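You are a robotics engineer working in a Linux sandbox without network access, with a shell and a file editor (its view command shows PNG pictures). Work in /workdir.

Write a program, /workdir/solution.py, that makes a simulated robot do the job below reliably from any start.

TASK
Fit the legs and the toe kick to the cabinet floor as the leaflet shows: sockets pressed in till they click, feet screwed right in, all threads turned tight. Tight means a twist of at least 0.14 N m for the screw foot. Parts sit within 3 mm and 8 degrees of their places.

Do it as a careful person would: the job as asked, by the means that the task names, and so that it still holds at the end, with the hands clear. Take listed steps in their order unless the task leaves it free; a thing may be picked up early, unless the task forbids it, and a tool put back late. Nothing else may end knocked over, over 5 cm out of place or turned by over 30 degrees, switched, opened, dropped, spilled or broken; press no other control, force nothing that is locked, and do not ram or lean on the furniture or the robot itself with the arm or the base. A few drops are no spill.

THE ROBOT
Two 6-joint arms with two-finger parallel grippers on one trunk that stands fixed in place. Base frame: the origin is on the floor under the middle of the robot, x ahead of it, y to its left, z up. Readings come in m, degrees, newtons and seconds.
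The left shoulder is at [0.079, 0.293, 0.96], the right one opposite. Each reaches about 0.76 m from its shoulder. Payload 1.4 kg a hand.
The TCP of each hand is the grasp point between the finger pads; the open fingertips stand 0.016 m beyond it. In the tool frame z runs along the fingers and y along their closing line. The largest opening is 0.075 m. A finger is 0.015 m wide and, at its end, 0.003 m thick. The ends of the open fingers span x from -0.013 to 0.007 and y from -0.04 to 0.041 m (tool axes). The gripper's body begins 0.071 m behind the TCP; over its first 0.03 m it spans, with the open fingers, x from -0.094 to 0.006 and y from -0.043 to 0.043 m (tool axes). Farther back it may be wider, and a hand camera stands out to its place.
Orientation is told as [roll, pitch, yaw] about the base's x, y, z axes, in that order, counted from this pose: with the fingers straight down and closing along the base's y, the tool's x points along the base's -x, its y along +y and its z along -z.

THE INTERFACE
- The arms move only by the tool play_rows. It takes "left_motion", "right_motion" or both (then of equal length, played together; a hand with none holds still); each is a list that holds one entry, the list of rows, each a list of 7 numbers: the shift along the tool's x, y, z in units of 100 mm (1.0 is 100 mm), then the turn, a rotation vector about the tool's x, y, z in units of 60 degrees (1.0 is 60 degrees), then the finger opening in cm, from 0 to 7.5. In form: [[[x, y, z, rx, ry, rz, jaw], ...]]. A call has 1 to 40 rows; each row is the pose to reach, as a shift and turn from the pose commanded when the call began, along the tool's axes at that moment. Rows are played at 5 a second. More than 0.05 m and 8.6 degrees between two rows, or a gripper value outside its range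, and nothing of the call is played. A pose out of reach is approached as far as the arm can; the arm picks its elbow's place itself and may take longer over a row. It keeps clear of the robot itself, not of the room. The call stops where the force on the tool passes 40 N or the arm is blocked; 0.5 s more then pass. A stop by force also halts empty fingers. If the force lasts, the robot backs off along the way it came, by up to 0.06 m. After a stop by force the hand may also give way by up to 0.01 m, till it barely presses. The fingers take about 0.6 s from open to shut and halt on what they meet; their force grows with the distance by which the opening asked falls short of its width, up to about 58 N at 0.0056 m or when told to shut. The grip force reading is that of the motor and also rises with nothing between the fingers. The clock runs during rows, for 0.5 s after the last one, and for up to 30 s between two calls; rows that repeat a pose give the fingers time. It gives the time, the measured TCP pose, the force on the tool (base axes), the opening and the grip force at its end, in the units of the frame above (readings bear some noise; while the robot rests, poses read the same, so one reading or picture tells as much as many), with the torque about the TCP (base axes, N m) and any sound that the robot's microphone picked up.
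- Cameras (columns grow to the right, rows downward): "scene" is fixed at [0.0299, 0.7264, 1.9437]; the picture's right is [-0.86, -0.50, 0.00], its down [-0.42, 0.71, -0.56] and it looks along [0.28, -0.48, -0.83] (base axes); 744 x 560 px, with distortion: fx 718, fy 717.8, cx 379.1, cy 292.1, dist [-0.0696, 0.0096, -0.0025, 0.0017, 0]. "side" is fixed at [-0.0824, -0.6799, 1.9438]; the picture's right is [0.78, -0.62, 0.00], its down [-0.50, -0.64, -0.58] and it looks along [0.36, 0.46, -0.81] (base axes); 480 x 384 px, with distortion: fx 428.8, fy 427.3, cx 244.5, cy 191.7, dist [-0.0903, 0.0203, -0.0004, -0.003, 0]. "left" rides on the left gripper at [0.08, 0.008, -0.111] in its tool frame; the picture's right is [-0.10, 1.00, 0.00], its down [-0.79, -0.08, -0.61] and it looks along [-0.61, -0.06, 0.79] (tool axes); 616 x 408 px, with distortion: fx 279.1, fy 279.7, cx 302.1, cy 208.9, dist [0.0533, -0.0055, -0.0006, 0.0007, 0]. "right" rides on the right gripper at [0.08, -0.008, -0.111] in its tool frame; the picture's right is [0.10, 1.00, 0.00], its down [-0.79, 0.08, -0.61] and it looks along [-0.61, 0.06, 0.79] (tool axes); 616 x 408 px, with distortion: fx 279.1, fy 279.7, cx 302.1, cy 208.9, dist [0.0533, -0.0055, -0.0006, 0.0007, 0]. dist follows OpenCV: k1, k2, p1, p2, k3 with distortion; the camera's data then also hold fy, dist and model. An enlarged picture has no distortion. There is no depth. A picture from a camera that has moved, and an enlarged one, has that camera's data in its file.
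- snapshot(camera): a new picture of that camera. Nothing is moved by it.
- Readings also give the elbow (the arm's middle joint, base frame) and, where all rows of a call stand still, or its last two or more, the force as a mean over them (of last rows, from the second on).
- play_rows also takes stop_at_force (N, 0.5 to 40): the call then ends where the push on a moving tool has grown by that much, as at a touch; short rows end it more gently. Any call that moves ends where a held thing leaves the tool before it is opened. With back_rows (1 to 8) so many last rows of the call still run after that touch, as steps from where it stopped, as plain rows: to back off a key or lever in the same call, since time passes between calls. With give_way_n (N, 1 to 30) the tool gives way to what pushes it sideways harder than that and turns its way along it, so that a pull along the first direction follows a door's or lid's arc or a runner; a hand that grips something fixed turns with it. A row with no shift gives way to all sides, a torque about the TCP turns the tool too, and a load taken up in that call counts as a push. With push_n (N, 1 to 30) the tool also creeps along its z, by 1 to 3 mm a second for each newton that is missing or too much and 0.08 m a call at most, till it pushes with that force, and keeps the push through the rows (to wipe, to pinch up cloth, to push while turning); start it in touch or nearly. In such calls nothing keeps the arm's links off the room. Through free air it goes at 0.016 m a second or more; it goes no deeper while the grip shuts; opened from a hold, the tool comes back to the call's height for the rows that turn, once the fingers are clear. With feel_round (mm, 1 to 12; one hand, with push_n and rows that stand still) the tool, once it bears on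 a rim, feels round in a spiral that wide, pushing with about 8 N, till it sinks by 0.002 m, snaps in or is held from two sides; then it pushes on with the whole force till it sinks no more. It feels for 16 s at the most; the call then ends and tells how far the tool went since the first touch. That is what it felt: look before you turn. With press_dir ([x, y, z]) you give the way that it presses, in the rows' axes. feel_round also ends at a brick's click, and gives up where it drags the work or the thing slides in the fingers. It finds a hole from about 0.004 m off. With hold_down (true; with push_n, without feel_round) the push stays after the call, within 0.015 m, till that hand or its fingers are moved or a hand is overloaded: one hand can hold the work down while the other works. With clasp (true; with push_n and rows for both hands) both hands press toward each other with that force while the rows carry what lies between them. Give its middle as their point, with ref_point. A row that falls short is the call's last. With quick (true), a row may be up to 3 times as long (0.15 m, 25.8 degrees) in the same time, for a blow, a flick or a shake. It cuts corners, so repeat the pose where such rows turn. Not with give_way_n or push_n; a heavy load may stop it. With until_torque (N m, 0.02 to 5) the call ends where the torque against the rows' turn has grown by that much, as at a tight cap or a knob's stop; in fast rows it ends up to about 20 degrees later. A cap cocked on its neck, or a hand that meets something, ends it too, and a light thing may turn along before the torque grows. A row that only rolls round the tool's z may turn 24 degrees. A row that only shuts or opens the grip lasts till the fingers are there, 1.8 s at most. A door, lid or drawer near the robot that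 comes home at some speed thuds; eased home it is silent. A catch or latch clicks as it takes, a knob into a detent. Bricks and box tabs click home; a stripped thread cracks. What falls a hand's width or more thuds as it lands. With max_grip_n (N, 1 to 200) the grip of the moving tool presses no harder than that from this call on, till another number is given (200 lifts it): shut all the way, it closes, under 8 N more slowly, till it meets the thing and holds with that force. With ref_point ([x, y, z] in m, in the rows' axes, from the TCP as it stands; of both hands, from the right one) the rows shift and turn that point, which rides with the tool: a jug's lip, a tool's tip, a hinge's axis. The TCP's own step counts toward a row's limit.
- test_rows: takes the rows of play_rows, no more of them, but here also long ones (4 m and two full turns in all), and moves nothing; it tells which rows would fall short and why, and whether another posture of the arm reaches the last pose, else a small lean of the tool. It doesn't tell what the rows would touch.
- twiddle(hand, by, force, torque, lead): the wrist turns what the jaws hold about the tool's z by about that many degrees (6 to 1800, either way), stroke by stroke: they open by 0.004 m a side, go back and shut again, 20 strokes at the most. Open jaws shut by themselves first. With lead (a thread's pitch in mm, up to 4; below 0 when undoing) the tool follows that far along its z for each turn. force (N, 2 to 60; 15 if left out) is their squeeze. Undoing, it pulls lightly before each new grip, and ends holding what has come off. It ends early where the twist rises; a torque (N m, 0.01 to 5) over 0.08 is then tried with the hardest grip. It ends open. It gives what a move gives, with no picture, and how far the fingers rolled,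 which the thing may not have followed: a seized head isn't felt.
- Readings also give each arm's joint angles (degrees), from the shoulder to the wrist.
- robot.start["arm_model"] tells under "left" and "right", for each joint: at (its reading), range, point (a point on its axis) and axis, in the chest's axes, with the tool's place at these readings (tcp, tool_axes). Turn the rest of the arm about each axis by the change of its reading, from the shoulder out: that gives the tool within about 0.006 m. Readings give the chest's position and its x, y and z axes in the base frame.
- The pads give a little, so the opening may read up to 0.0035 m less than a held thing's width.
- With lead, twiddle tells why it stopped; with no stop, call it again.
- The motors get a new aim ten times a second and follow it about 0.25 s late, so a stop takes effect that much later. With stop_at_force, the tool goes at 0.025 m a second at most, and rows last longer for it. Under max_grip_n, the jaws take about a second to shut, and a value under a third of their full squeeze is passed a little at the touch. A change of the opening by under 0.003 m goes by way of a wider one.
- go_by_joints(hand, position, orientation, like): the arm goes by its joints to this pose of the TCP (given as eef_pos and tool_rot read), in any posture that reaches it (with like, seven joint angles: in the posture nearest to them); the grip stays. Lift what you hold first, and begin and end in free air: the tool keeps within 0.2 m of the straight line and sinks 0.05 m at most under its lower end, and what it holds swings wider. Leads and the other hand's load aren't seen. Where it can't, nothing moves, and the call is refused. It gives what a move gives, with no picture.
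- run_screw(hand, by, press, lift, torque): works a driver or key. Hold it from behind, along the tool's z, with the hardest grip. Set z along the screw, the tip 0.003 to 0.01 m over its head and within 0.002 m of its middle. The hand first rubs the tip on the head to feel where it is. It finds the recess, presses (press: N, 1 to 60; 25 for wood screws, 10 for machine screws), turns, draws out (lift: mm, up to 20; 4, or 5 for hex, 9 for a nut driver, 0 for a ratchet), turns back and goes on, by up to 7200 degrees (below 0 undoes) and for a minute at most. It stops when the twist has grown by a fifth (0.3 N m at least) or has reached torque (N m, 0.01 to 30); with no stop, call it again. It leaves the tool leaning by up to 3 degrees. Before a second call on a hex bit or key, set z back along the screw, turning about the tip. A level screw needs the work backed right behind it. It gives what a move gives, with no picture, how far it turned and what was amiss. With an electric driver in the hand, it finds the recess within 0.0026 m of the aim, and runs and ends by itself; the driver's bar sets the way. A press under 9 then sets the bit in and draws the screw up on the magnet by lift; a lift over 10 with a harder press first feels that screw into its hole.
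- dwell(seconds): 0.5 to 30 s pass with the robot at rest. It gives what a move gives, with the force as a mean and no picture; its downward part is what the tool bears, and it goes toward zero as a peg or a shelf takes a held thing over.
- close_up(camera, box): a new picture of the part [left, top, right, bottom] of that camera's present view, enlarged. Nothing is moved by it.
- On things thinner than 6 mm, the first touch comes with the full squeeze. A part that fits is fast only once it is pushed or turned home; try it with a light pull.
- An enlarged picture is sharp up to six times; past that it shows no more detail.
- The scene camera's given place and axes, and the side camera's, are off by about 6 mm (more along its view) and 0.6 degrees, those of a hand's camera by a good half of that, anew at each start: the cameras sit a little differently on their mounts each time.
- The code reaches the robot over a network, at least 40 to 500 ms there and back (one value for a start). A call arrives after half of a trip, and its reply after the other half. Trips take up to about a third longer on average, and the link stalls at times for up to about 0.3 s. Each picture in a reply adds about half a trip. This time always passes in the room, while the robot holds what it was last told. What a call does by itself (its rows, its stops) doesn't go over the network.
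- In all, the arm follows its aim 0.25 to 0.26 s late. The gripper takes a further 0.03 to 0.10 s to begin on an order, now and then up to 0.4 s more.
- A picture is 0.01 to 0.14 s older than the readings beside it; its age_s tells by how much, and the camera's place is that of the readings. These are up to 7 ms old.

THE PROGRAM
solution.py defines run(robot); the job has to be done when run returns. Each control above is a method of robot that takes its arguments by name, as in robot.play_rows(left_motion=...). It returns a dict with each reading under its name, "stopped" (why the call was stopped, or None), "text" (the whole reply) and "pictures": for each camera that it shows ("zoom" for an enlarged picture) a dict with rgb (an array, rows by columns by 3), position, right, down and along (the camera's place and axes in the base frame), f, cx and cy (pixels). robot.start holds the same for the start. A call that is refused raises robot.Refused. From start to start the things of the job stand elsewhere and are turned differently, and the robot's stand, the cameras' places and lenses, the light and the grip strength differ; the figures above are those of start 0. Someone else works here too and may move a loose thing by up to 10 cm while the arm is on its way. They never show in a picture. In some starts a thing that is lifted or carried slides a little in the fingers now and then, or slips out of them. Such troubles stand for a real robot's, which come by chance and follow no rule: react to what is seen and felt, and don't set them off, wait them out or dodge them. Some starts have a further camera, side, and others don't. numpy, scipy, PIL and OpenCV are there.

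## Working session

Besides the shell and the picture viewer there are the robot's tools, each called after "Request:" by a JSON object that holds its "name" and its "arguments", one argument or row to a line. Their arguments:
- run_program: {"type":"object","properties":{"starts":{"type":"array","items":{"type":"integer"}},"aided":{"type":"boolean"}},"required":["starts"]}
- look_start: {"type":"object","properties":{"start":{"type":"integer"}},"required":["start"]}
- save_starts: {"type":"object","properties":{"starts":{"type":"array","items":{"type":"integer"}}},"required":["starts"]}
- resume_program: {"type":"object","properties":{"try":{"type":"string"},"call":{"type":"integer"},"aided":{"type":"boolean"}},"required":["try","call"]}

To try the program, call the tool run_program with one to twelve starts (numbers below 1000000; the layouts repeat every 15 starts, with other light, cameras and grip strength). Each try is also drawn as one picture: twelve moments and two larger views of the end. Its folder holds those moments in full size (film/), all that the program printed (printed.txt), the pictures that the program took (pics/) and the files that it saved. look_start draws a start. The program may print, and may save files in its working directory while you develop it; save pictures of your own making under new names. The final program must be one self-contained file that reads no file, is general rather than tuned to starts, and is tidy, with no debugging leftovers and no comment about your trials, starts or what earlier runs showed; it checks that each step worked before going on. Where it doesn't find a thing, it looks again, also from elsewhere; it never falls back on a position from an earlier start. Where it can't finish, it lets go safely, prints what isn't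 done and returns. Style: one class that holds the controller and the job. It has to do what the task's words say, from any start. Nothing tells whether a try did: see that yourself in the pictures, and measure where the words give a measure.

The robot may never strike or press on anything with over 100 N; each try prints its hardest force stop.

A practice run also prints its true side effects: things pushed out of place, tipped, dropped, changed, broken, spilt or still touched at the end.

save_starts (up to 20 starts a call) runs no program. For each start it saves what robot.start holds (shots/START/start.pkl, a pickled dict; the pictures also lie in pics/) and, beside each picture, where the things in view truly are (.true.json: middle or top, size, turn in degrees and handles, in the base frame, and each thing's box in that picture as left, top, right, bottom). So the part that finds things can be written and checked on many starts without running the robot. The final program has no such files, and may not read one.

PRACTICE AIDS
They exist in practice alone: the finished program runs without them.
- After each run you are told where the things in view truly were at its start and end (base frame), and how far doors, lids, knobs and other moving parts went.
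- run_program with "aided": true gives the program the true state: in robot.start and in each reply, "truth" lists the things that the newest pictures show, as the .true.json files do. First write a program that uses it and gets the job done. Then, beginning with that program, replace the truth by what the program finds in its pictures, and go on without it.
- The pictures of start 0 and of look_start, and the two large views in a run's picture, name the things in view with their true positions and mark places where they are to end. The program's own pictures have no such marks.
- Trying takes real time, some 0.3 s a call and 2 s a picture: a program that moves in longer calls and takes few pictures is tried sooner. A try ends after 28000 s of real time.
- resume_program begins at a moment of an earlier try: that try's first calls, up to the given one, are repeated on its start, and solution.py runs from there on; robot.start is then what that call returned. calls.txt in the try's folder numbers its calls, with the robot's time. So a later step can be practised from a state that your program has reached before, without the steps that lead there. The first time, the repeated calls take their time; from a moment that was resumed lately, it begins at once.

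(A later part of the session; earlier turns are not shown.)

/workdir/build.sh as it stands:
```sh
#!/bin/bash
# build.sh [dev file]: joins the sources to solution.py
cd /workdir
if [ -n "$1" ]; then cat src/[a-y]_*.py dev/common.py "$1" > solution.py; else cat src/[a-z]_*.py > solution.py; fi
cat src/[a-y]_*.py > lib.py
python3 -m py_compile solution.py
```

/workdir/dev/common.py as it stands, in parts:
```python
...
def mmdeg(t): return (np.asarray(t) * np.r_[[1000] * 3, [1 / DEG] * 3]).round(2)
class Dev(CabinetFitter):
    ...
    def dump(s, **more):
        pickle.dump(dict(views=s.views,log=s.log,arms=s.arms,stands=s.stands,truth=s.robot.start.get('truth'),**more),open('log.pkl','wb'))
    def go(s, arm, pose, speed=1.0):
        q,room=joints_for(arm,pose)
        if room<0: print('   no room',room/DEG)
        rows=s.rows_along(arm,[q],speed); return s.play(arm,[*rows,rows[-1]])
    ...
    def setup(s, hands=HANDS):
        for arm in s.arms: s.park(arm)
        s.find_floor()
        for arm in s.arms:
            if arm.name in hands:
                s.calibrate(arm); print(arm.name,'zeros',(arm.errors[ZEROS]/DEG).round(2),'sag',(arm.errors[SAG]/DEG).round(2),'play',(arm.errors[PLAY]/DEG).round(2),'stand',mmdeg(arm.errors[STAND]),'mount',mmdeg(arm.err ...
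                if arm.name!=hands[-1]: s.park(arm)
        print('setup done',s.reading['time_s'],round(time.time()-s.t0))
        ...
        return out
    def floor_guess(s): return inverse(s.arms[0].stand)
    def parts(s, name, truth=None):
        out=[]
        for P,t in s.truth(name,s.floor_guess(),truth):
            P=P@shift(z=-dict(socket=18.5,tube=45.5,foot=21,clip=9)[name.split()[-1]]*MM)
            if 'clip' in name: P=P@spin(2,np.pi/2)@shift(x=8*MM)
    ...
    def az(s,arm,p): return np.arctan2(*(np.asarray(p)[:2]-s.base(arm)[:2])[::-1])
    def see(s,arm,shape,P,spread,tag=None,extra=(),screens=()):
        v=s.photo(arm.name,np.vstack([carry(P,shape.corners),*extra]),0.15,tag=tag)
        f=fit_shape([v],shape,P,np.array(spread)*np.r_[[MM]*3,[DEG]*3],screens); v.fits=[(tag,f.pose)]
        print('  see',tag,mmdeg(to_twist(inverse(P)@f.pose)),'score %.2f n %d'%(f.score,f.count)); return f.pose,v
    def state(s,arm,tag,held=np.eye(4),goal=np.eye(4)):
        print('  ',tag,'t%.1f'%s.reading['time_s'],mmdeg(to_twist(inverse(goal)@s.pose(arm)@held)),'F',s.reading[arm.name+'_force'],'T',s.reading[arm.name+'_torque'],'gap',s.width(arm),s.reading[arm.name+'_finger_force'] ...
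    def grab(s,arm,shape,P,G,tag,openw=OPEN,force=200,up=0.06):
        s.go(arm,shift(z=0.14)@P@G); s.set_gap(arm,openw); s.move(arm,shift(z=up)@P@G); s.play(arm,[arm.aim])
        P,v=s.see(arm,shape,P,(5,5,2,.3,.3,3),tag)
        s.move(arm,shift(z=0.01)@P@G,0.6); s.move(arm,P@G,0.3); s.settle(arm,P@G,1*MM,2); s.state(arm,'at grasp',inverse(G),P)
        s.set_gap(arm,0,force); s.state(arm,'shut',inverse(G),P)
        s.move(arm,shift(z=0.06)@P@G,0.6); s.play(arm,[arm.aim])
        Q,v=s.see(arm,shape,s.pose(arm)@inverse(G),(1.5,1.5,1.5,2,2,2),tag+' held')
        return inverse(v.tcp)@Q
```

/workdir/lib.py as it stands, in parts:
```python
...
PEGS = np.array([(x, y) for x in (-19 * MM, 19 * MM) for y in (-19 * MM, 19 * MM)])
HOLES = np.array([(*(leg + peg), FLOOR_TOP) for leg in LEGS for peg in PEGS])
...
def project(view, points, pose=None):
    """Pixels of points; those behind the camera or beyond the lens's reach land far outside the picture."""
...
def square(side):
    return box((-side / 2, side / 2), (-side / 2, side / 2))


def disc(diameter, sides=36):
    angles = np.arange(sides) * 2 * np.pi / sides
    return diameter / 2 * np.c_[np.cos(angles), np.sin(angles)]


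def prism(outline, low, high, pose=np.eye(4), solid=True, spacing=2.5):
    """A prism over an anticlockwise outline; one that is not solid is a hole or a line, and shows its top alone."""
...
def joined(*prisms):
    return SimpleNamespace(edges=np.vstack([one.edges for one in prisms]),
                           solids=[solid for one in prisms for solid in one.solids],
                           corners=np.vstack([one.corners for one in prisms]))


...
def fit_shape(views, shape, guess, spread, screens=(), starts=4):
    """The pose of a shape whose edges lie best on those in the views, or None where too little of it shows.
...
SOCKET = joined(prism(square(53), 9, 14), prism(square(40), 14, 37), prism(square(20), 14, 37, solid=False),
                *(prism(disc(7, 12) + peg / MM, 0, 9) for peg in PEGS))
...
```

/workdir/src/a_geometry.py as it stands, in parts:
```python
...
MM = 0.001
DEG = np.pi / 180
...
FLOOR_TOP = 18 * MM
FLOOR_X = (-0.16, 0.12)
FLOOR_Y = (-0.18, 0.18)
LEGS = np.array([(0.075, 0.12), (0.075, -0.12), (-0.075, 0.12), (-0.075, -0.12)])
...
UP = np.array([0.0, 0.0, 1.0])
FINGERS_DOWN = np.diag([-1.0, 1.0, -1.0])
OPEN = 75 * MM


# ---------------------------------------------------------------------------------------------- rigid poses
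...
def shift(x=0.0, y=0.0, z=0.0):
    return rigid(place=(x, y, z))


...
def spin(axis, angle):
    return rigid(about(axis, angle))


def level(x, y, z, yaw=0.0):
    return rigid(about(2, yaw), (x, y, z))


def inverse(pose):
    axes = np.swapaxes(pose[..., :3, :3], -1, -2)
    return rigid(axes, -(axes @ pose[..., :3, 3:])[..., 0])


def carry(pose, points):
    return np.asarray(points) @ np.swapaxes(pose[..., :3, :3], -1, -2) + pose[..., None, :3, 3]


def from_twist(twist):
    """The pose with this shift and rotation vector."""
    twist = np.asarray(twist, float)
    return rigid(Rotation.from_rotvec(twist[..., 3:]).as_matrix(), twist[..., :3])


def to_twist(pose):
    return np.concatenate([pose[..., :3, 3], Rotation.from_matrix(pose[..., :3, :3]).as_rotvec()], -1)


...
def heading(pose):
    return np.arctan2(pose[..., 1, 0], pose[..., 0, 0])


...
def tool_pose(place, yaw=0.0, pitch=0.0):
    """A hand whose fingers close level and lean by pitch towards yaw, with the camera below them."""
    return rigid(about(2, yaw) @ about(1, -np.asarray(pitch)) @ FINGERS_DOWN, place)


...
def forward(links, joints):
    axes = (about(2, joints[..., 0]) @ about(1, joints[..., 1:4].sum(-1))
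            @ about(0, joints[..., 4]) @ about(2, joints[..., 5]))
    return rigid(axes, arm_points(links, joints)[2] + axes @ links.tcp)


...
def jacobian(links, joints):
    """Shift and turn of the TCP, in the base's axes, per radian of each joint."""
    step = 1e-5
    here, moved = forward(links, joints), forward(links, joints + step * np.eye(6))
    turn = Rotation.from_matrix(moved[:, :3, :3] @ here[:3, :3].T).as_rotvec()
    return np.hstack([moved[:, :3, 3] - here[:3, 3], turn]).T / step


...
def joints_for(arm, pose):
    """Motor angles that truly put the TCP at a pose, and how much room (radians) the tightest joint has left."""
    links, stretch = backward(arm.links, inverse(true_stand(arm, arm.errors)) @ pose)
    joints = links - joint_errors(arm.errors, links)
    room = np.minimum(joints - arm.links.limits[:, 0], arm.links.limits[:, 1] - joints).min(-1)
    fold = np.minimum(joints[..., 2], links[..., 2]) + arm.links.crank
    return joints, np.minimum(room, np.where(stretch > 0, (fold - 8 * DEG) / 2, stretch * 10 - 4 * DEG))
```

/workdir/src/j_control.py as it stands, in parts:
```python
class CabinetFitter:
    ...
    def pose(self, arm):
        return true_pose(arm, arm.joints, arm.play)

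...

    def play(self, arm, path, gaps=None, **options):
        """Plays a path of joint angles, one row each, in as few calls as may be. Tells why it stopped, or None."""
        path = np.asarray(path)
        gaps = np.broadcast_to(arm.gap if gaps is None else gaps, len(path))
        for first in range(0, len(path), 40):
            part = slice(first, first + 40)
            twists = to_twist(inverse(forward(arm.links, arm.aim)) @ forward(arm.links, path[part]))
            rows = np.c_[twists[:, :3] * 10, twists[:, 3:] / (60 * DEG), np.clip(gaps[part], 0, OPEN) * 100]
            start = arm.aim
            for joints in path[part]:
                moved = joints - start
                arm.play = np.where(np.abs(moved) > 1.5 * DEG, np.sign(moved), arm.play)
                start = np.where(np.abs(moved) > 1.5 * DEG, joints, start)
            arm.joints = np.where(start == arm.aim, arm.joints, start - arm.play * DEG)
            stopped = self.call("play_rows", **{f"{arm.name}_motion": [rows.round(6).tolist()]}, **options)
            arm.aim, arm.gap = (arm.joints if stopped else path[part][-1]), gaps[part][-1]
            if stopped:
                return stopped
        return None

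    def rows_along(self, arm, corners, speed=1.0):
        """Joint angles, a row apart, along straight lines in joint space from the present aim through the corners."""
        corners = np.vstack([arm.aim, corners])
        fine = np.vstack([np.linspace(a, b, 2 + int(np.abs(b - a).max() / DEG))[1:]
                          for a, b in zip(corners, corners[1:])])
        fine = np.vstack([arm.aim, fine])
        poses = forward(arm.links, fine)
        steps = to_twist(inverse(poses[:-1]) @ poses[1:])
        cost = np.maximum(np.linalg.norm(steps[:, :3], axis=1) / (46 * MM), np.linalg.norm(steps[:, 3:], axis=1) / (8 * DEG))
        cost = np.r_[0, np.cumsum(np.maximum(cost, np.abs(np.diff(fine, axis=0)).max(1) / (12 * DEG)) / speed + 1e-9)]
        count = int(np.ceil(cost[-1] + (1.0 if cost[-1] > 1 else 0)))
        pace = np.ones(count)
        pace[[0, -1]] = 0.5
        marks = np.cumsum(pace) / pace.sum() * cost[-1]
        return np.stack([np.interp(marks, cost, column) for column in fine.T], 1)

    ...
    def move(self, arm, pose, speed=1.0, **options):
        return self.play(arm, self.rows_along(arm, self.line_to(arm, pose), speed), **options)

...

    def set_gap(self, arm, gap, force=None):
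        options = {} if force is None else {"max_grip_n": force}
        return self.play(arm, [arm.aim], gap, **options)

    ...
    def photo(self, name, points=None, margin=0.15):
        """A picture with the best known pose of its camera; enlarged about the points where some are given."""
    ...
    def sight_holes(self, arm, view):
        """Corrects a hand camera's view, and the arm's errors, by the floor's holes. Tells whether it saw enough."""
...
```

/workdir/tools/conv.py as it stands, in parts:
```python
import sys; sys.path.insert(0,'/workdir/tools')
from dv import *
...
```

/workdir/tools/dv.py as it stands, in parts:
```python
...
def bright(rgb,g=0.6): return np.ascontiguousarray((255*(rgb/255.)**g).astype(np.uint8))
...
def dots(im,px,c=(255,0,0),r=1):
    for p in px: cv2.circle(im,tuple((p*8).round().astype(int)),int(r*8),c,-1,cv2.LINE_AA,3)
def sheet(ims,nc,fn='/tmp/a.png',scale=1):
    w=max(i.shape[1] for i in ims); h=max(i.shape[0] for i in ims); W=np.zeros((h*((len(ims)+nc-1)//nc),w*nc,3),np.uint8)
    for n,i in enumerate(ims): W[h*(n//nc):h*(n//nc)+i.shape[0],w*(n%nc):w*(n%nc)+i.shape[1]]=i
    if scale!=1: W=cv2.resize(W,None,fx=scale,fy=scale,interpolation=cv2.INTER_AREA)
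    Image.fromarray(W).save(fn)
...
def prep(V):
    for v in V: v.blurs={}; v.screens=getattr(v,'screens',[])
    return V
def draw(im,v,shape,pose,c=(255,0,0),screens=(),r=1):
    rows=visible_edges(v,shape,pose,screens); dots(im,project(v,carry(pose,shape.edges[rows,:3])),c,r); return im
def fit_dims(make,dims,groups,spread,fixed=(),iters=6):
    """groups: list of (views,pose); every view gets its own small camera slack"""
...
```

```bash
cd /workdir && python3 - <<'EOF'
p='/workdir/src/j_control.py'; s=open(p).read()
s=s.replace('''        path = np.asarray(path)
        gaps = np.broadcast_to(arm.gap if gaps is None else gaps, len(path))
''','''        corners = np.vstack([arm.aim, path])
        parts = np.ceil(self.row_lengths(arm, corners) / 1.04 + 1e-6).astype(int)
        path = np.vstack([np.linspace(a, b, count + 1)[1:] for a, b, count in zip(corners, corners[1:], parts)])
        gaps = np.repeat(np.broadcast_to(arm.gap if gaps is None else gaps, len(parts)), parts)
''')
s=s.replace('''        poses = forward(arm.links, fine)
        steps = to_twist(inverse(poses[:-1]) @ poses[1:])
        cost = np.maximum(np.linalg.norm(steps[:, :3], axis=1) / (46 * MM), np.linalg.norm(steps[:, 3:], axis=1) / (8 * DEG))
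        cost = np.r_[0, np.cumsum(np.maximum(cost, np.abs(np.diff(fine, axis=0)).max(1) / (12 * DEG)) / speed + 1e-9)]
''','''        cost = np.r_[0, np.cumsum(self.row_lengths(arm, fine) / speed + 1e-9)]
''')
s=s.replace('''    def play(self, arm,''','''    def row_lengths(self, arm, path):
        """The steps of a path of joint angles as shares of what one row may take."""
        poses = forward(arm.links, path)
        steps = to_twist(inverse(poses[:-1]) @ poses[1:])
        return np.max([np.linalg.norm(steps[:, :3], axis=1) / (45 * MM), np.linalg.norm(steps[:, 3:], axis=1) / (7.8 * DEG),
                       np.abs(np.diff(path, axis=0)).max(1) / (12 * DEG)], 0)

    def play(self, arm,''')
s=s.replace('''    def set_gap(''','''    def leaning(self, arm, force, point, torque=(0.0, 0.0, 0.0)):
        """How far the joints' aim has to lie ahead of them so that the hand bears on a point with this force."""
        lever = point - self.pose(arm)[:3, 3]
        load = np.r_[force @ arm.stand[:3, :3], (torque + np.cross(lever, force)) @ arm.stand[:3, :3]]
        return load @ jacobian(arm.links, arm.joints) / STIFFNESS

    def set_gap(''')
open(p,'w').write(s)
p='/workdir/src/a_geometry.py'; s=open(p).read()
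s=s.replace("OPEN = 75 * MM\n","OPEN = 75 * MM\nSTIFFNESS = np.array([80.0, 80.0, 80.0, 10.0, 10.0, 10.0])  # N m per radian that a joint trails its aim\n").replace("FLOOR_X = (-0.16, 0.12)","FLOOR_X = (-0.157, 0.123)")
open(p,'w').write(s)
p='/workdir/dev/common.py'; s=open(p).read()
s=s.replace("    def floor_guess(s): return inverse(s.arms[0].stand)\n","""    def floor_guess(s):
        g=inverse(s.arms[0].stand)
        if abs(heading(g))>0.5: return level(0.336,-0.357,0.74,-45*DEG)
        return level(round(g[0,3]/0.05)*0.05,round((g[1,3]+0.02)/0.05)*0.05-0.02,0.74)
""")
s=s.replace("P,v=s.see(arm,shape,P,(5,5,2,.3,.3,3),tag)","P,v=s.see(arm,shape,P,(6,6,2,.3,.3,3),tag)")
s+='''    def over(s,arm,shape,H,goal,tag,up=0.02):
        s.move(arm,shift(z=max(0,goal[2,3]+0.07-(s.pose(arm)@H)[2,3]))@s.pose(arm)); s.go(arm,shift(z=0.07)@goal@inverse(H)); s.move(arm,shift(z=up)@goal@inverse(H),0.6); s.play(arm,[arm.aim])
        v=s.photo(arm.name); b=v.pose; print('  holes',s.sight_holes(arm,v),mmdeg(to_twist(inverse(b)@v.pose)))
        Q,v=s.see(arm,shape,s.pose(arm)@H,(1,1,1,1,1,1),tag+' over',extra=[carry(goal,shape.corners)]); return inverse(v.tcp)@Q
    def miss(s,arm,H,goal): return mmdeg(to_twist(inverse(goal)@s.pose(arm)@H))
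    def tap(s,arm,H,goal,off,corr,force=3,lift=0.008):
        Q=lambda z: joints_for(arm,goal@shift(*off,z)@inverse(H))[0]+corr
        s.play(arm,[Q(lift),Q(lift),Q(lift*0.6),Q(0.002)]); a=s.miss(arm,H,goal)
        lean=s.leaning(arm,-UP*force,goal[:3,3]); s.play(arm,[Q(0),Q(-0.002)+lean*0.5,Q(-0.004)+lean]); b=s.miss(arm,H,goal)
        return a,b
    def taps(s,arm,H,goal,offs):
        corr=np.zeros(6)
        for off in offs:
            off=np.array(off)*MM; a,b=s.tap(arm,H,goal,off,corr); print('  tap',off*1000,a[:3],b, s.reading[arm.name+'_force'])
            corr=corr+0.6*(joints_for(arm,goal@shift(*off,0.002)@inverse(H))[0]-joints_for(arm,goal@from_twist(a*np.r_[[MM]*3,[DEG]*3])@inverse(H))[0])
            s.log.append((off,a,b))
        return corr,b
    def press(s,arm,H,goal,forces,point=None):
        for f in forces:
            s.play(arm,[joints_for(arm,goal@inverse(H))[0]+s.leaning(arm,-UP*f,goal[:3,3])]*2); s.state(arm,'press %d'%f,H,goal)
    def leave(s,arm,w,up=0.07):
        s.play(arm,[arm.joints]*2); s.set_gap(arm,w); s.move(arm,shift(z=up)@s.pose(arm),0.7); s.play(arm,[arm.aim])
'''
open(p,'w').write(s)
EOF
cat > dev/e4.py <<'EOF'
def run(robot):
    s=Dev(robot); s.setup(('right',)); L,R=s.arms; arm=R
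    try:
        socks=sorted([P for P in s.parts('leg socket') if P[1,3]<0],key=lambda P:-P[1,3])
        for n,(P,leg,pitch) in enumerate(zip(socks,(LEGS[3],LEGS[1]),(0,25))):
            P=P@spin(2,np.round((s.az(arm,P[:3,3])-heading(P))/(np.pi/2))*np.pi/2)
            G=tool_pose([0,0,34*MM],0,pitch*DEG)
            H=s.grab(arm,SOCKET,P,G,'socket')
            goal=level(*leg,FLOOR_TOP,0)
            H=s.over(arm,SOCKET,H,goal,'socket')
            offs=[(0,0)]*3+[(x,0) for x in(-3,-2,-1,1,2,3)]+[(0,y) for y in(-3,-2,-1,1,2,3)]+[(0,0)]*2
            corr,b=s.taps(arm,H,goal,offs)
            Q,v=s.see(arm,SOCKET,s.pose(arm)@H,(1,1,1,1,1,1),'socket tapped')
            s.press(arm,H,shift(z=-0.008)@goal,(3,6,9,12,16,20,25,30))
            s.leave(arm,0.06)
            v=s.photo(arm.name); b=v.pose; print('  holes',s.sight_holes(arm,v),mmdeg(to_twist(inverse(b)@v.pose)))
            Q,v=s.see(arm,SOCKET,shift(z=-0.009)@goal,(2,2,4,2,2,2),'socket left')
    finally: s.dump()
EOF
./build.sh dev/e4.py
```

```text
(no output)
```

Request:
{"name": "run_program", "arguments": {
  "starts": [10],
  "aided": true
}}

```text
start 10: the program ran to its end; ended at 203 s after 156 calls; force stops 0; side effects: none; picture: runs/009_start10/film.png
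truly, at the start (base frame, m): leg tube middle [0.351, 0.421, 0.785], turned 176.0 degrees; leg tube middle [0.467, 0.415, 0.785], turned 122.0 degrees; leg tube middle [0.492, 0.197, 0.785], turned 89.0 degrees; leg tube middle [0.552, 0.202, 0.785], turned 56.0 degrees; toe kick clip middle [0.515, -0.288, 0.749], turned -140.0 degrees; toe kick clip middle [0.612, -0.203, 0.749], turned -40.0 degrees; toe kick middle [0.534, -0.036, 0.796], turned -94.0 degrees; leg socket middle [0.235, -0.253, 0.758], turned -120.0 degrees; screw foot middle [0.198, -0.467, 0.761], turned 79.0 degrees; leg socket middle [0.233, 0.237, 0.758], turned 149.0 degrees; screw foot middle [0.386, -0.463, 0.761], turned -74.0 degrees; leg socket middle [0.228, -0.382, 0.758], turned 31.0 degrees; screw foot middle [0.542, -0.443, 0.761], turned 176.0 degrees; leg socket middle [0.227, 0.388, 0.758], turned 96.0 degrees; screw foot middle [0.667, -0.319, 0.761], turned -72.0 degrees; holder block middle [0.375, -0.33, 0.752], turned -90.0 degrees
truly, at the end (base frame, m): leg tube middle [0.351, 0.421, 0.785], turned 176.0 degrees; leg tube middle [0.467, 0.415, 0.785], turned 122.0 degrees; leg tube middle [0.492, 0.197, 0.785], turned 89.0 degrees; leg tube middle [0.552, 0.202, 0.785], turned 56.0 degrees; toe kick clip middle [0.515, -0.288, 0.749], turned -140.0 degrees; toe kick clip middle [0.612, -0.203, 0.749], turned -40.0 degrees; toe kick middle [0.534, -0.036, 0.796], turned -94.0 degrees; leg socket middle [0.268, -0.142, 0.776], turned -90.0 degrees; screw foot middle [0.198, -0.467, 0.761], turned 79.0 degrees; leg socket middle [0.233, 0.237, 0.758], turned 149.0 degrees; screw foot middle [0.386, -0.463, 0.761], turned -74.0 degrees; leg socket middle [0.228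, -0.382, 0.758], turned 31.0 degrees; screw foot middle [0.542, -0.443, 0.761], turned 176.0 degrees; leg socket middle [0.227, 0.388, 0.758], turned 96.0 degrees; screw foot middle [0.667, -0.319, 0.761], turned -72.0 degrees; holder block middle [0.375, -0.33, 0.752], turned -90.0 degrees
9.08  -0.83   2.14   0.03] [1.2, 0.5, -0.2]
  tap [-3.  0.] [-13.45  -9.22  15.09] [-28.06 -16.15   2.7   -1.12   2.13   0.13] [0.4, 0.0, 0.2]
  tap [-2.  0.] [-8.26 -4.35  5.44] [-25.11 -12.2   -7.63  -1.14   2.03   0.03] [-3.8, -1.6, 0.8]
  tap [-1.  0.] [-3.51 -1.79  1.98] [-19.57  -8.54  -9.95  -1.04   1.94  -0.02] [1.1, 1.1, -0.3]
  tap [1. 0.] [-0.68  0.33  0.64] [-15.7   -7.04 -11.91  -1.05   2.08   0.09] [-0.2, -0.6, -0.7]
  tap [2. 0.] [ 0.48  0.44 -0.9 ] [-13.88  -6.2  -11.55  -1.05   1.94   0.08] [-2.8, -1.2, -0.1]
  tap [3. 0.] [2.42 1.28 0.41] [-12.14  -5.86 -12.66  -1.07   2.13   0.04] [-4.1, -1.9, 1.1]
  tap [ 0. -3.] [-0.92 -1.07  1.2 ] [-13.82  -7.57 -10.    -1.07   2.08   0.14] [0.7, 0.3, 0.2]
  tap [ 0. -2.] [ 1.02 -2.07  1.72] [-11.88  -8.25  -7.2   -0.9    1.92  -0.08] [0.1, -0.5, 0.0]
  tap [ 0. -1.] [ 1.92 -0.85  4.83] [-12.92  -7.8   -8.41  -0.87   1.84  -0.25] [-1.6, -1.3, 0.6]
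  tap [0. 1.] [-1.76 -0.85 -0.62] [-14.4   -7.03 -10.33  -0.79   1.83  -0.17] [0.7, 0.8, 0.9]
  tap [0. 2.] [-1.28  0.61 -0.9 ] [-13.32  -4.95  -8.71  -0.76   1.62   0.08] [-4.2, -2.7, 1.4]
  tap [0. 3.] [1.79 2.25 2.2 ] [-11.09  -3.03  -7.54  -0.68   1.55   0.04] [-0.3, -0.5, 0.7]
  tap [0. 0.] [-0.19  1.59  3.6 ] [-14.16  -4.57  -6.64  -0.71   1.73   0.14] [-0.2, 0.5, 0.5]
  tap [0. 0.] [0.5  1.56 2.18] [-11.68  -5.63  -8.39  -0.53   1.52   0.08] [1.3, 0.8, 0.5]
  see socket tapped [ 0.49 -0.28  0.22  0.14  0.27  0.05] score 0.06 n 184
   press 3 t189.2 [ 25.26 -24.79  96.07  -1.13   2.99  -1.7 ] F [-0.4, -0.6, -1.0] T [-0.02, -0.05, -0.06] gap 0.0 43.7
   press 6 t190.4 [ 20.86 -28.85  91.68  -1.89   3.64  -1.82] F [1.2, 0.6, 0.5] T [0.0, 0.02, -0.02] gap 0.0 44.0
   press 9 t191.5 [ 12.11 -34.46  84.94  -3.03   5.22  -1.77] F [-0.4, -0.4, 1.1] T [0.0, 0.0, -0.02] gap 0.0 44.0
   press 12 t192.7 [  3.93 -40.02  77.46  -4.27   6.5   -1.95] F [0.3, 0.8, 0.7] T [0.02, -0.01, -0.01] gap 0.0 44.1
   press 16 t193.8 [ -9.88 -48.15  68.28  -6.07   9.04  -1.69] F [-4.5, -1.1, -0.2] T [0.04, -0.08, 0.04] gap 0.0 43.3
   press 20 t194.9 [-21.66 -56.95  60.79  -7.65  10.98  -1.93] F [-4.5, -1.8, 0.7] T [-0.03, -0.1, 0.01] gap 0.0 44.0
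   press 25 t196.0 [-37.66 -67.67  53.13 -10.13  13.45  -1.72] F [0.3, 0.7, 1.0] T [0.06, 0.0, 0.02] gap 0.0 43.8
   press 30 t197.2 [-57.18 -80.26  45.64 -12.47  17.06  -1.16] F [-1.9, -0.3, -0.6] T [0.05, 0.0, 0.0] gap 0.0 44.2
  holes False [0. 0. 0. 0. 0. 0.]
  see socket left [-1.87  2.27  0.19 -0.28 -0.06  0.83] score 0.08 n 253
```

```bash
cd /workdir && head -48 runs/009_start10/printed.txt | cut -c1-200
```

```text
right zeros [ 0.09  0.12  0.22 -1.02  0.49 -0.09] sag [ 0.    0.15 -0.06  0.19 -0.06  0.  ] play [-0.07  0.    0.   -0.01 -0.03 -0.04] stand [ 6.97 -5.51 -0.34 -0.65 -0.64  0.36] mount [ 1.9  -0.48 -5
setup done 28.4 43
  see socket [ 5.28  0.51 -1.35 -0.11  0.17  0.37] score 0.88 n 221
   at grasp t40.1 [-0.27 -0.83 -0.05 -0.19  0.1  -0.15] F [-0.8, -0.3, -0.5] T [0.07, -0.04, -0.02] gap 0.0749 0.1
   shut t41.9 [ 0.13 -0.58 -0.04 -0.1   0.   -0.  ] F [-0.5, -0.1, -0.3] T [0.01, 0.0, 0.01] gap 0.0397 57.6
  see socket held [-0.07  0.12  0.47 -0.04  0.14  0.04] score 0.90 n 177
  holes True [ 0.88 -0.57  0.27 -0.03  0.11  0.06]
  see socket over [-0.08  0.14 -0.47  0.02  0.16  0.11] score 0.80 n 178
  tap [0. 0.] [-0.32 -0.26  2.87] [-0.12 -0.94 -2.08  0.08  0.03 -0.13] [0.2, -0.7, 4.1]
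  tap [0. 0.] [-0.22 -0.15  2.26] [ 1.57 -0.37 -3.75  0.07 -0.26  0.  ] [0.8, 0.5, 2.6]
  tap [0. 0.] [2.7  0.79 2.62] [ 1.77 -0.33 -4.04 -0.03 -0.36 -0.02] [0.0, -1.1, 4.7]
  tap [-3.  0.] [-2.86 -0.39  2.54] [-2.72 -0.49 -2.12 -0.2  -0.09  0.08] [0.3, -1.5, 4.9]
  tap [-2.  0.] [-1.98  0.54  1.93] [-2.42 -0.29 -2.2  -0.12 -0.17  0.01] [-1.4, -2.0, 5.8]
  tap [-1.  0.] [-1.47  0.17  1.51] [-0.98  0.01 -2.37 -0.14  0.06  0.06] [0.5, 1.2, 6.1]
  tap [1. 0.] [ 0.13 -0.71  2.35] [-0.16 -1.   -2.29 -0.14 -0.09 -0.09] [-1.2, -1.3, 7.0]
  tap [2. 0.] [ 0.26 -0.15  2.2 ] [ 1.88 -0.52 -4.02 -0.1   0.19 -0.13] [1.5, 2.3, 2.5]
  tap [3. 0.] [ 3.02 -0.02  2.05] [ 2.42 -0.53 -3.95 -0.17  0.26 -0.05] [-0.8, 0.4, 3.7]
  tap [ 0. -3.] [ 2.17 -1.44  3.92] [ 1.44 -1.6  -2.23  0.05  0.06 -0.02] [1.7, 1.9, 4.6]
  tap [ 0. -2.] [ 0.4  -1.82  1.22] [ 0.47 -2.44 -2.21  0.06 -0.03  0.08] [0.9, 1.1, 5.3]
  tap [ 0. -1.] [-0.11 -1.31  1.16] [-0.   -1.41 -2.21  0.07 -0.12  0.09] [-1.6, -1.1, 6.6]
  tap [0. 1.] [0.77 2.33 1.97] [ 0.59  1.73 -2.34  0.   -0.01 -0.01] [-0.6, 0.3, 6.2]
  tap [0. 2.] [0.7  2.83 2.08] [ 0.08  1.61 -2.35 -0.09  0.09  0.09] [0.9, -0.8, 6.0]
  tap [0. 3.] [-1.09  1.84  0.84] [-1.04  1.79 -2.28 -0.2   0.19  0.19] [0.4, 0.4, 5.6]
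  tap [0. 0.] [-0.89  1.06  3.8 ] [-0.57  0.19 -2.23 -0.1  -0.11  0.26] [0.8, 0.8, 3.0]
  tap [0. 0.] [-0.19 -0.63  2.65] [ 0.04 -1.25 -2.51 -0.09 -0.11 -0.21] [-1.7, -0.2, 6.7]
  see socket tapped [ 0.1   0.44 -0.07  0.29  0.02  0.1 ] score 0.81 n 178
   press 3 t101.1 [-0.08 -0.99  5.43  0.03  0.14 -0.14] F [0.2, -0.1, 7.3] T [-0.18, 0.13, 0.02] gap 0.0397 58.0
   press 6 t102.2 [-0.44 -1.2   5.27 -0.11  0.08 -0.02] F [-0.7, -0.1, 10.4] T [-0.15, 0.16, 0.03] gap 0.0397 58.1
   press 9 t103.6 [-0.53 -1.21  4.84 -0.4   0.49 -0.03] F [-2.7, -1.7, 13.3] T [0.26, -0.05, 0.06] gap 0.0397 57.1
   press 12 t104.7 [-0.01 -1.7   4.75 -0.33  0.48 -0.14] F [-0.4, -0.2, 16.7] T [0.11, -0.03, -0.03] gap 0.0397 57.4
   press 16 t105.8 [-0.17 -1.58  4.59 -0.33  0.42 -0.09] F [1.2, 0.3, 22.0] T [0.08, -0.05, 0.02] gap 0.0397 57.7
   press 20 t107.0 [-0.04 -1.87  4.26 -0.41  0.51 -0.06] F [-1.0, -0.2, 23.9] T [0.08, -0.11, -0.09] gap 0.0397 57.6
   press 25 t108.1 [ 0.02 -1.7   4.36 -0.41  0.5  -0.07] F [0.0, -0.3, 28.4] T [0.01, -0.06, -0.02] gap 0.0397 57.5
   press 30 t109.2 [-2.6  -3.44  2.57 -0.71  0.83 -0.08] F [-0.3, 0.1, 31.4] T [0.06, 0.03, 0.02] gap 0.0397 57.2
  holes True [ 0.52 -0.29  0.05 -0.09  0.   -0.01]
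  see socket left [-3.91 -1.55  5.54  0.77  0.76  0.02] score 0.82 n 221
  see socket [ 4.63  2.76 -0.37  0.24 -0.19  0.67] score 0.85 n 235
   at grasp t125.5 [-2.11 -0.87 46.51 -0.07  0.07 -0.6 ] F [-1.2, -0.7, 1.0] T [0.01, 0.02, 0.0] gap 0.0746 0.0
   shut t127.2 [-3.09 -1.99 45.54 -0.28  0.2  -0.39] F [0.5, 0.4, -0.5] T [-0.01, 0.02, 0.02] gap 0.0 43.9
  see socket held [ 0.57  1.34  0.1  -0.14  0.29 -0.11] score 0.26 n 197
  holes False [0. 0. 0. 0. 0. 0.]
  see socket over [ 1.13  0.4   0.67  0.04  0.1  -0.38] score 0.24 n 186
  tap [0. 0.] [ 38.49 -20.36 107.76] [ 30.62 -23.93  96.84  -0.71   1.99  -1.78] [3.8, 1.6, 1.0]
  tap [0. 0.] [ -1.62 -16.87  59.26] [-14.73 -23.97  47.42  -0.71   2.2   -0.51] [-4.3, -0.9, 0.0]
  tap [0. 0.] [ -9.33 -12.32  33.02] [-25.37 -19.88  19.08  -0.83   2.14   0.03] [1.2, 0.5, -0.2]
  tap [-3.  0.] [-13.45  -9.22  15.09] [-28.06 -16.15   2.7   -1.12   2.13   0.13] [0.4, 0.0, 0.2]
  tap [-2.  0.] [-8.26 -4.35  5.44] [-25.11 -12.2   -7.63  -1.14   2.03   0.03] [-3.8, -1.6, 0.8]
  tap [-1.  0.] [-3.51 -1.79  1.98] [-19.57  -8.54  -9.95  -1.04   1.94  -0.02] [1.1, 1.1, -0.3]
```

```bash
cd /workdir && cat > /tmp/m2.py <<'EOF'
import sys; sys.path.insert(0,'/workdir/tools')
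from dv import *
V=prep(load('009_start10')['views']); U=np.r_[[MM]*3,[DEG]*3]
for i,v in enumerate(V): print(i,v.tag,end='; ')
print()
def sock(plate,p0,p1,block,top,hole): return joined(prism(square(plate),p0,p1),prism(square(block),p1,top),prism(square(hole),top-20,top,solid=False),*[prism(disc(7,12)+p/MM,0,p0) for p in PEGS])
v=[v for v in V if v.tag=='socket left'][0]; k=V.index(v); v.pose=V[k-1].pose; P=v.fits[0][1]; print(P[:3,3])
P=level(*P[:2,3],FLOOR_TOP,heading(P))
f=fit_shape([v],SOCKET,P,U*[3,3,3,.01,.01,1]); print(f.pose[:3,3],f.score)
ims=[draw(bright(v.rgb),v,SOCKET,f.pose,(0,255,0))]
d,items=fit_dims(sock,dict(plate=53,p0=9,p1=14,block=40,top=37,hole=20),[([v],P)],U*[3,3,.01,.01,.01,1],fixed=('top',))
ims.append(draw(bright(v.rgb),v,sock(**d),items[0][1],(0,255,0)))
for t in ('socket over','socket tapped'):
    v=[v for v in V if v.tag==t][0]; im=draw(bright(v.rgb),v,SOCKET,v.fits[0][1],(0,255,0)); dots(im,project(v,HOLES),(255,0,0),1.5); ims.append(im)
sheet([cv2.resize(i[:,100:520],None,fx=2,fy=2) for i in ims],2)
EOF
python3 /tmp/m2.py
```

```text
0 None; 1 None; 2 None; 3 None; 4 None; 5 None; 6 None; 7 None; 8 None; 9 None; 10 None; 11 socket; 12 socket held; 13 None; 14 socket over; 15 socket tapped; 16 None; 17 socket left; 18 socket; 19 socket held; 20 None; 21 socket over; 22 socket tapped; 23 None; 24 socket left; Traceback (most recent call last):
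  File "/tmp/m2.py", line 7, in <module>
    v=[v for v in V if v.tag=='socket left'][0]; k=V.index(v); v.pose=V[k-1].pose; P=v.fits[0][1]; print(P[:3,3])
                                                   ~~~~~~~^^^
ValueError: The truth value of an array with more than one element is ambiguous. Use a.any() or a.all()
```

View /tmp/a.png

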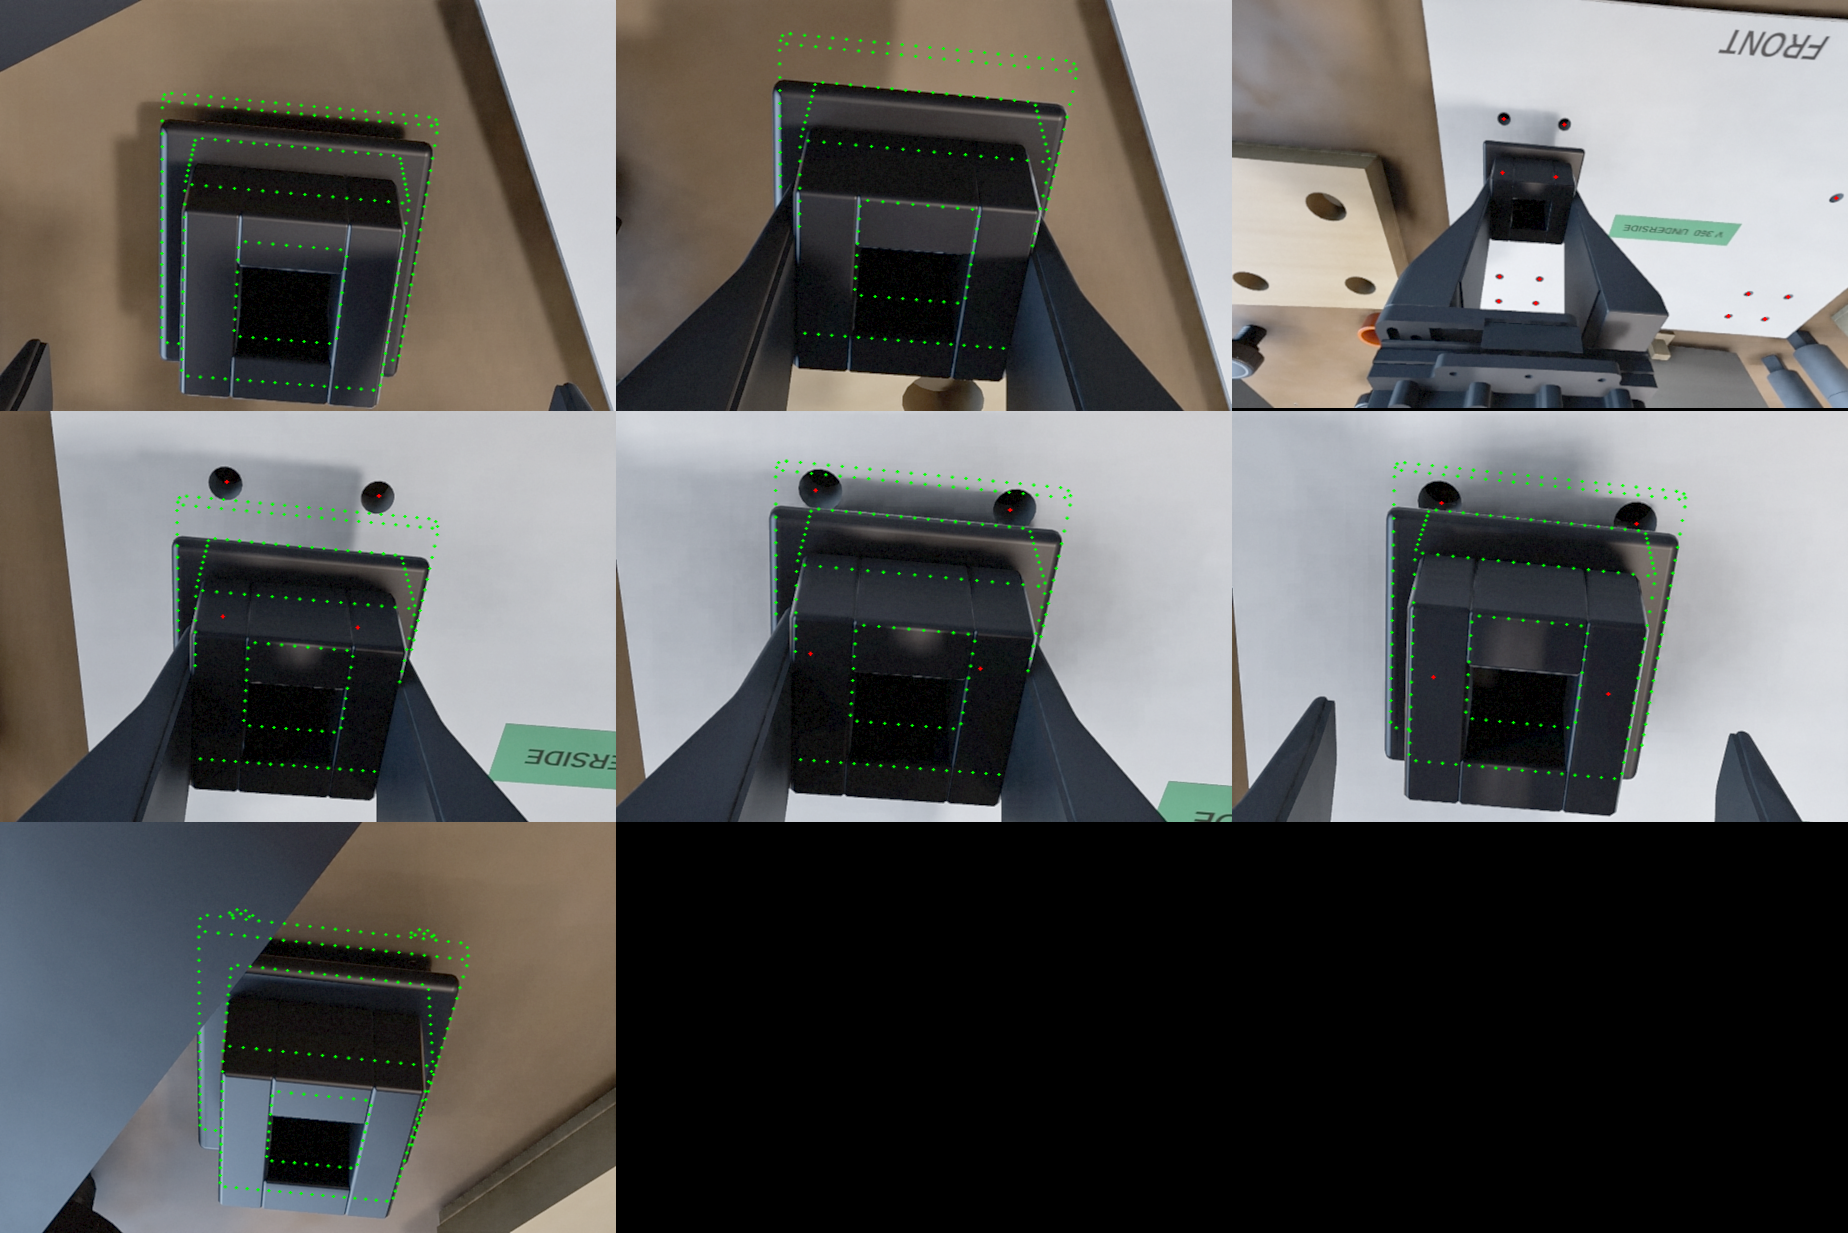

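```bash
cd /workdir && sed -i 's/k=V.index(v)/k=17/' /tmp/m2.py && sed -i 's/^sheet.*/sheet([cv2.resize(i[:,100:520],None,fx=1.6,fy=1.6) for i in ims],2)/' /tmp/m2.py && python3 /tmp/m2.py
```

```text
0 None; 1 None; 2 None; 3 None; 4 None; 5 None; 6 None; 7 None; 8 None; 9 None; 10 None; 11 socket; 12 socket held; 13 None; 14 socket over; 15 socket tapped; 16 None; 17 socket left; 18 socket; 19 socket held; 20 None; 21 socket over; 22 socket tapped; 23 None; 24 socket left; 
[-0.0789 -0.1215  0.0145]
[-0.0792 -0.1218  0.0161] 0.7673503063599244
[0.84] {'plate': (53.76, 0.08), 'p0': (11.68, 0.28), 'p1': (12.17, 0.19), 'block': (39.17, 0.06), 'hole': (19.72, 0.1)}
```

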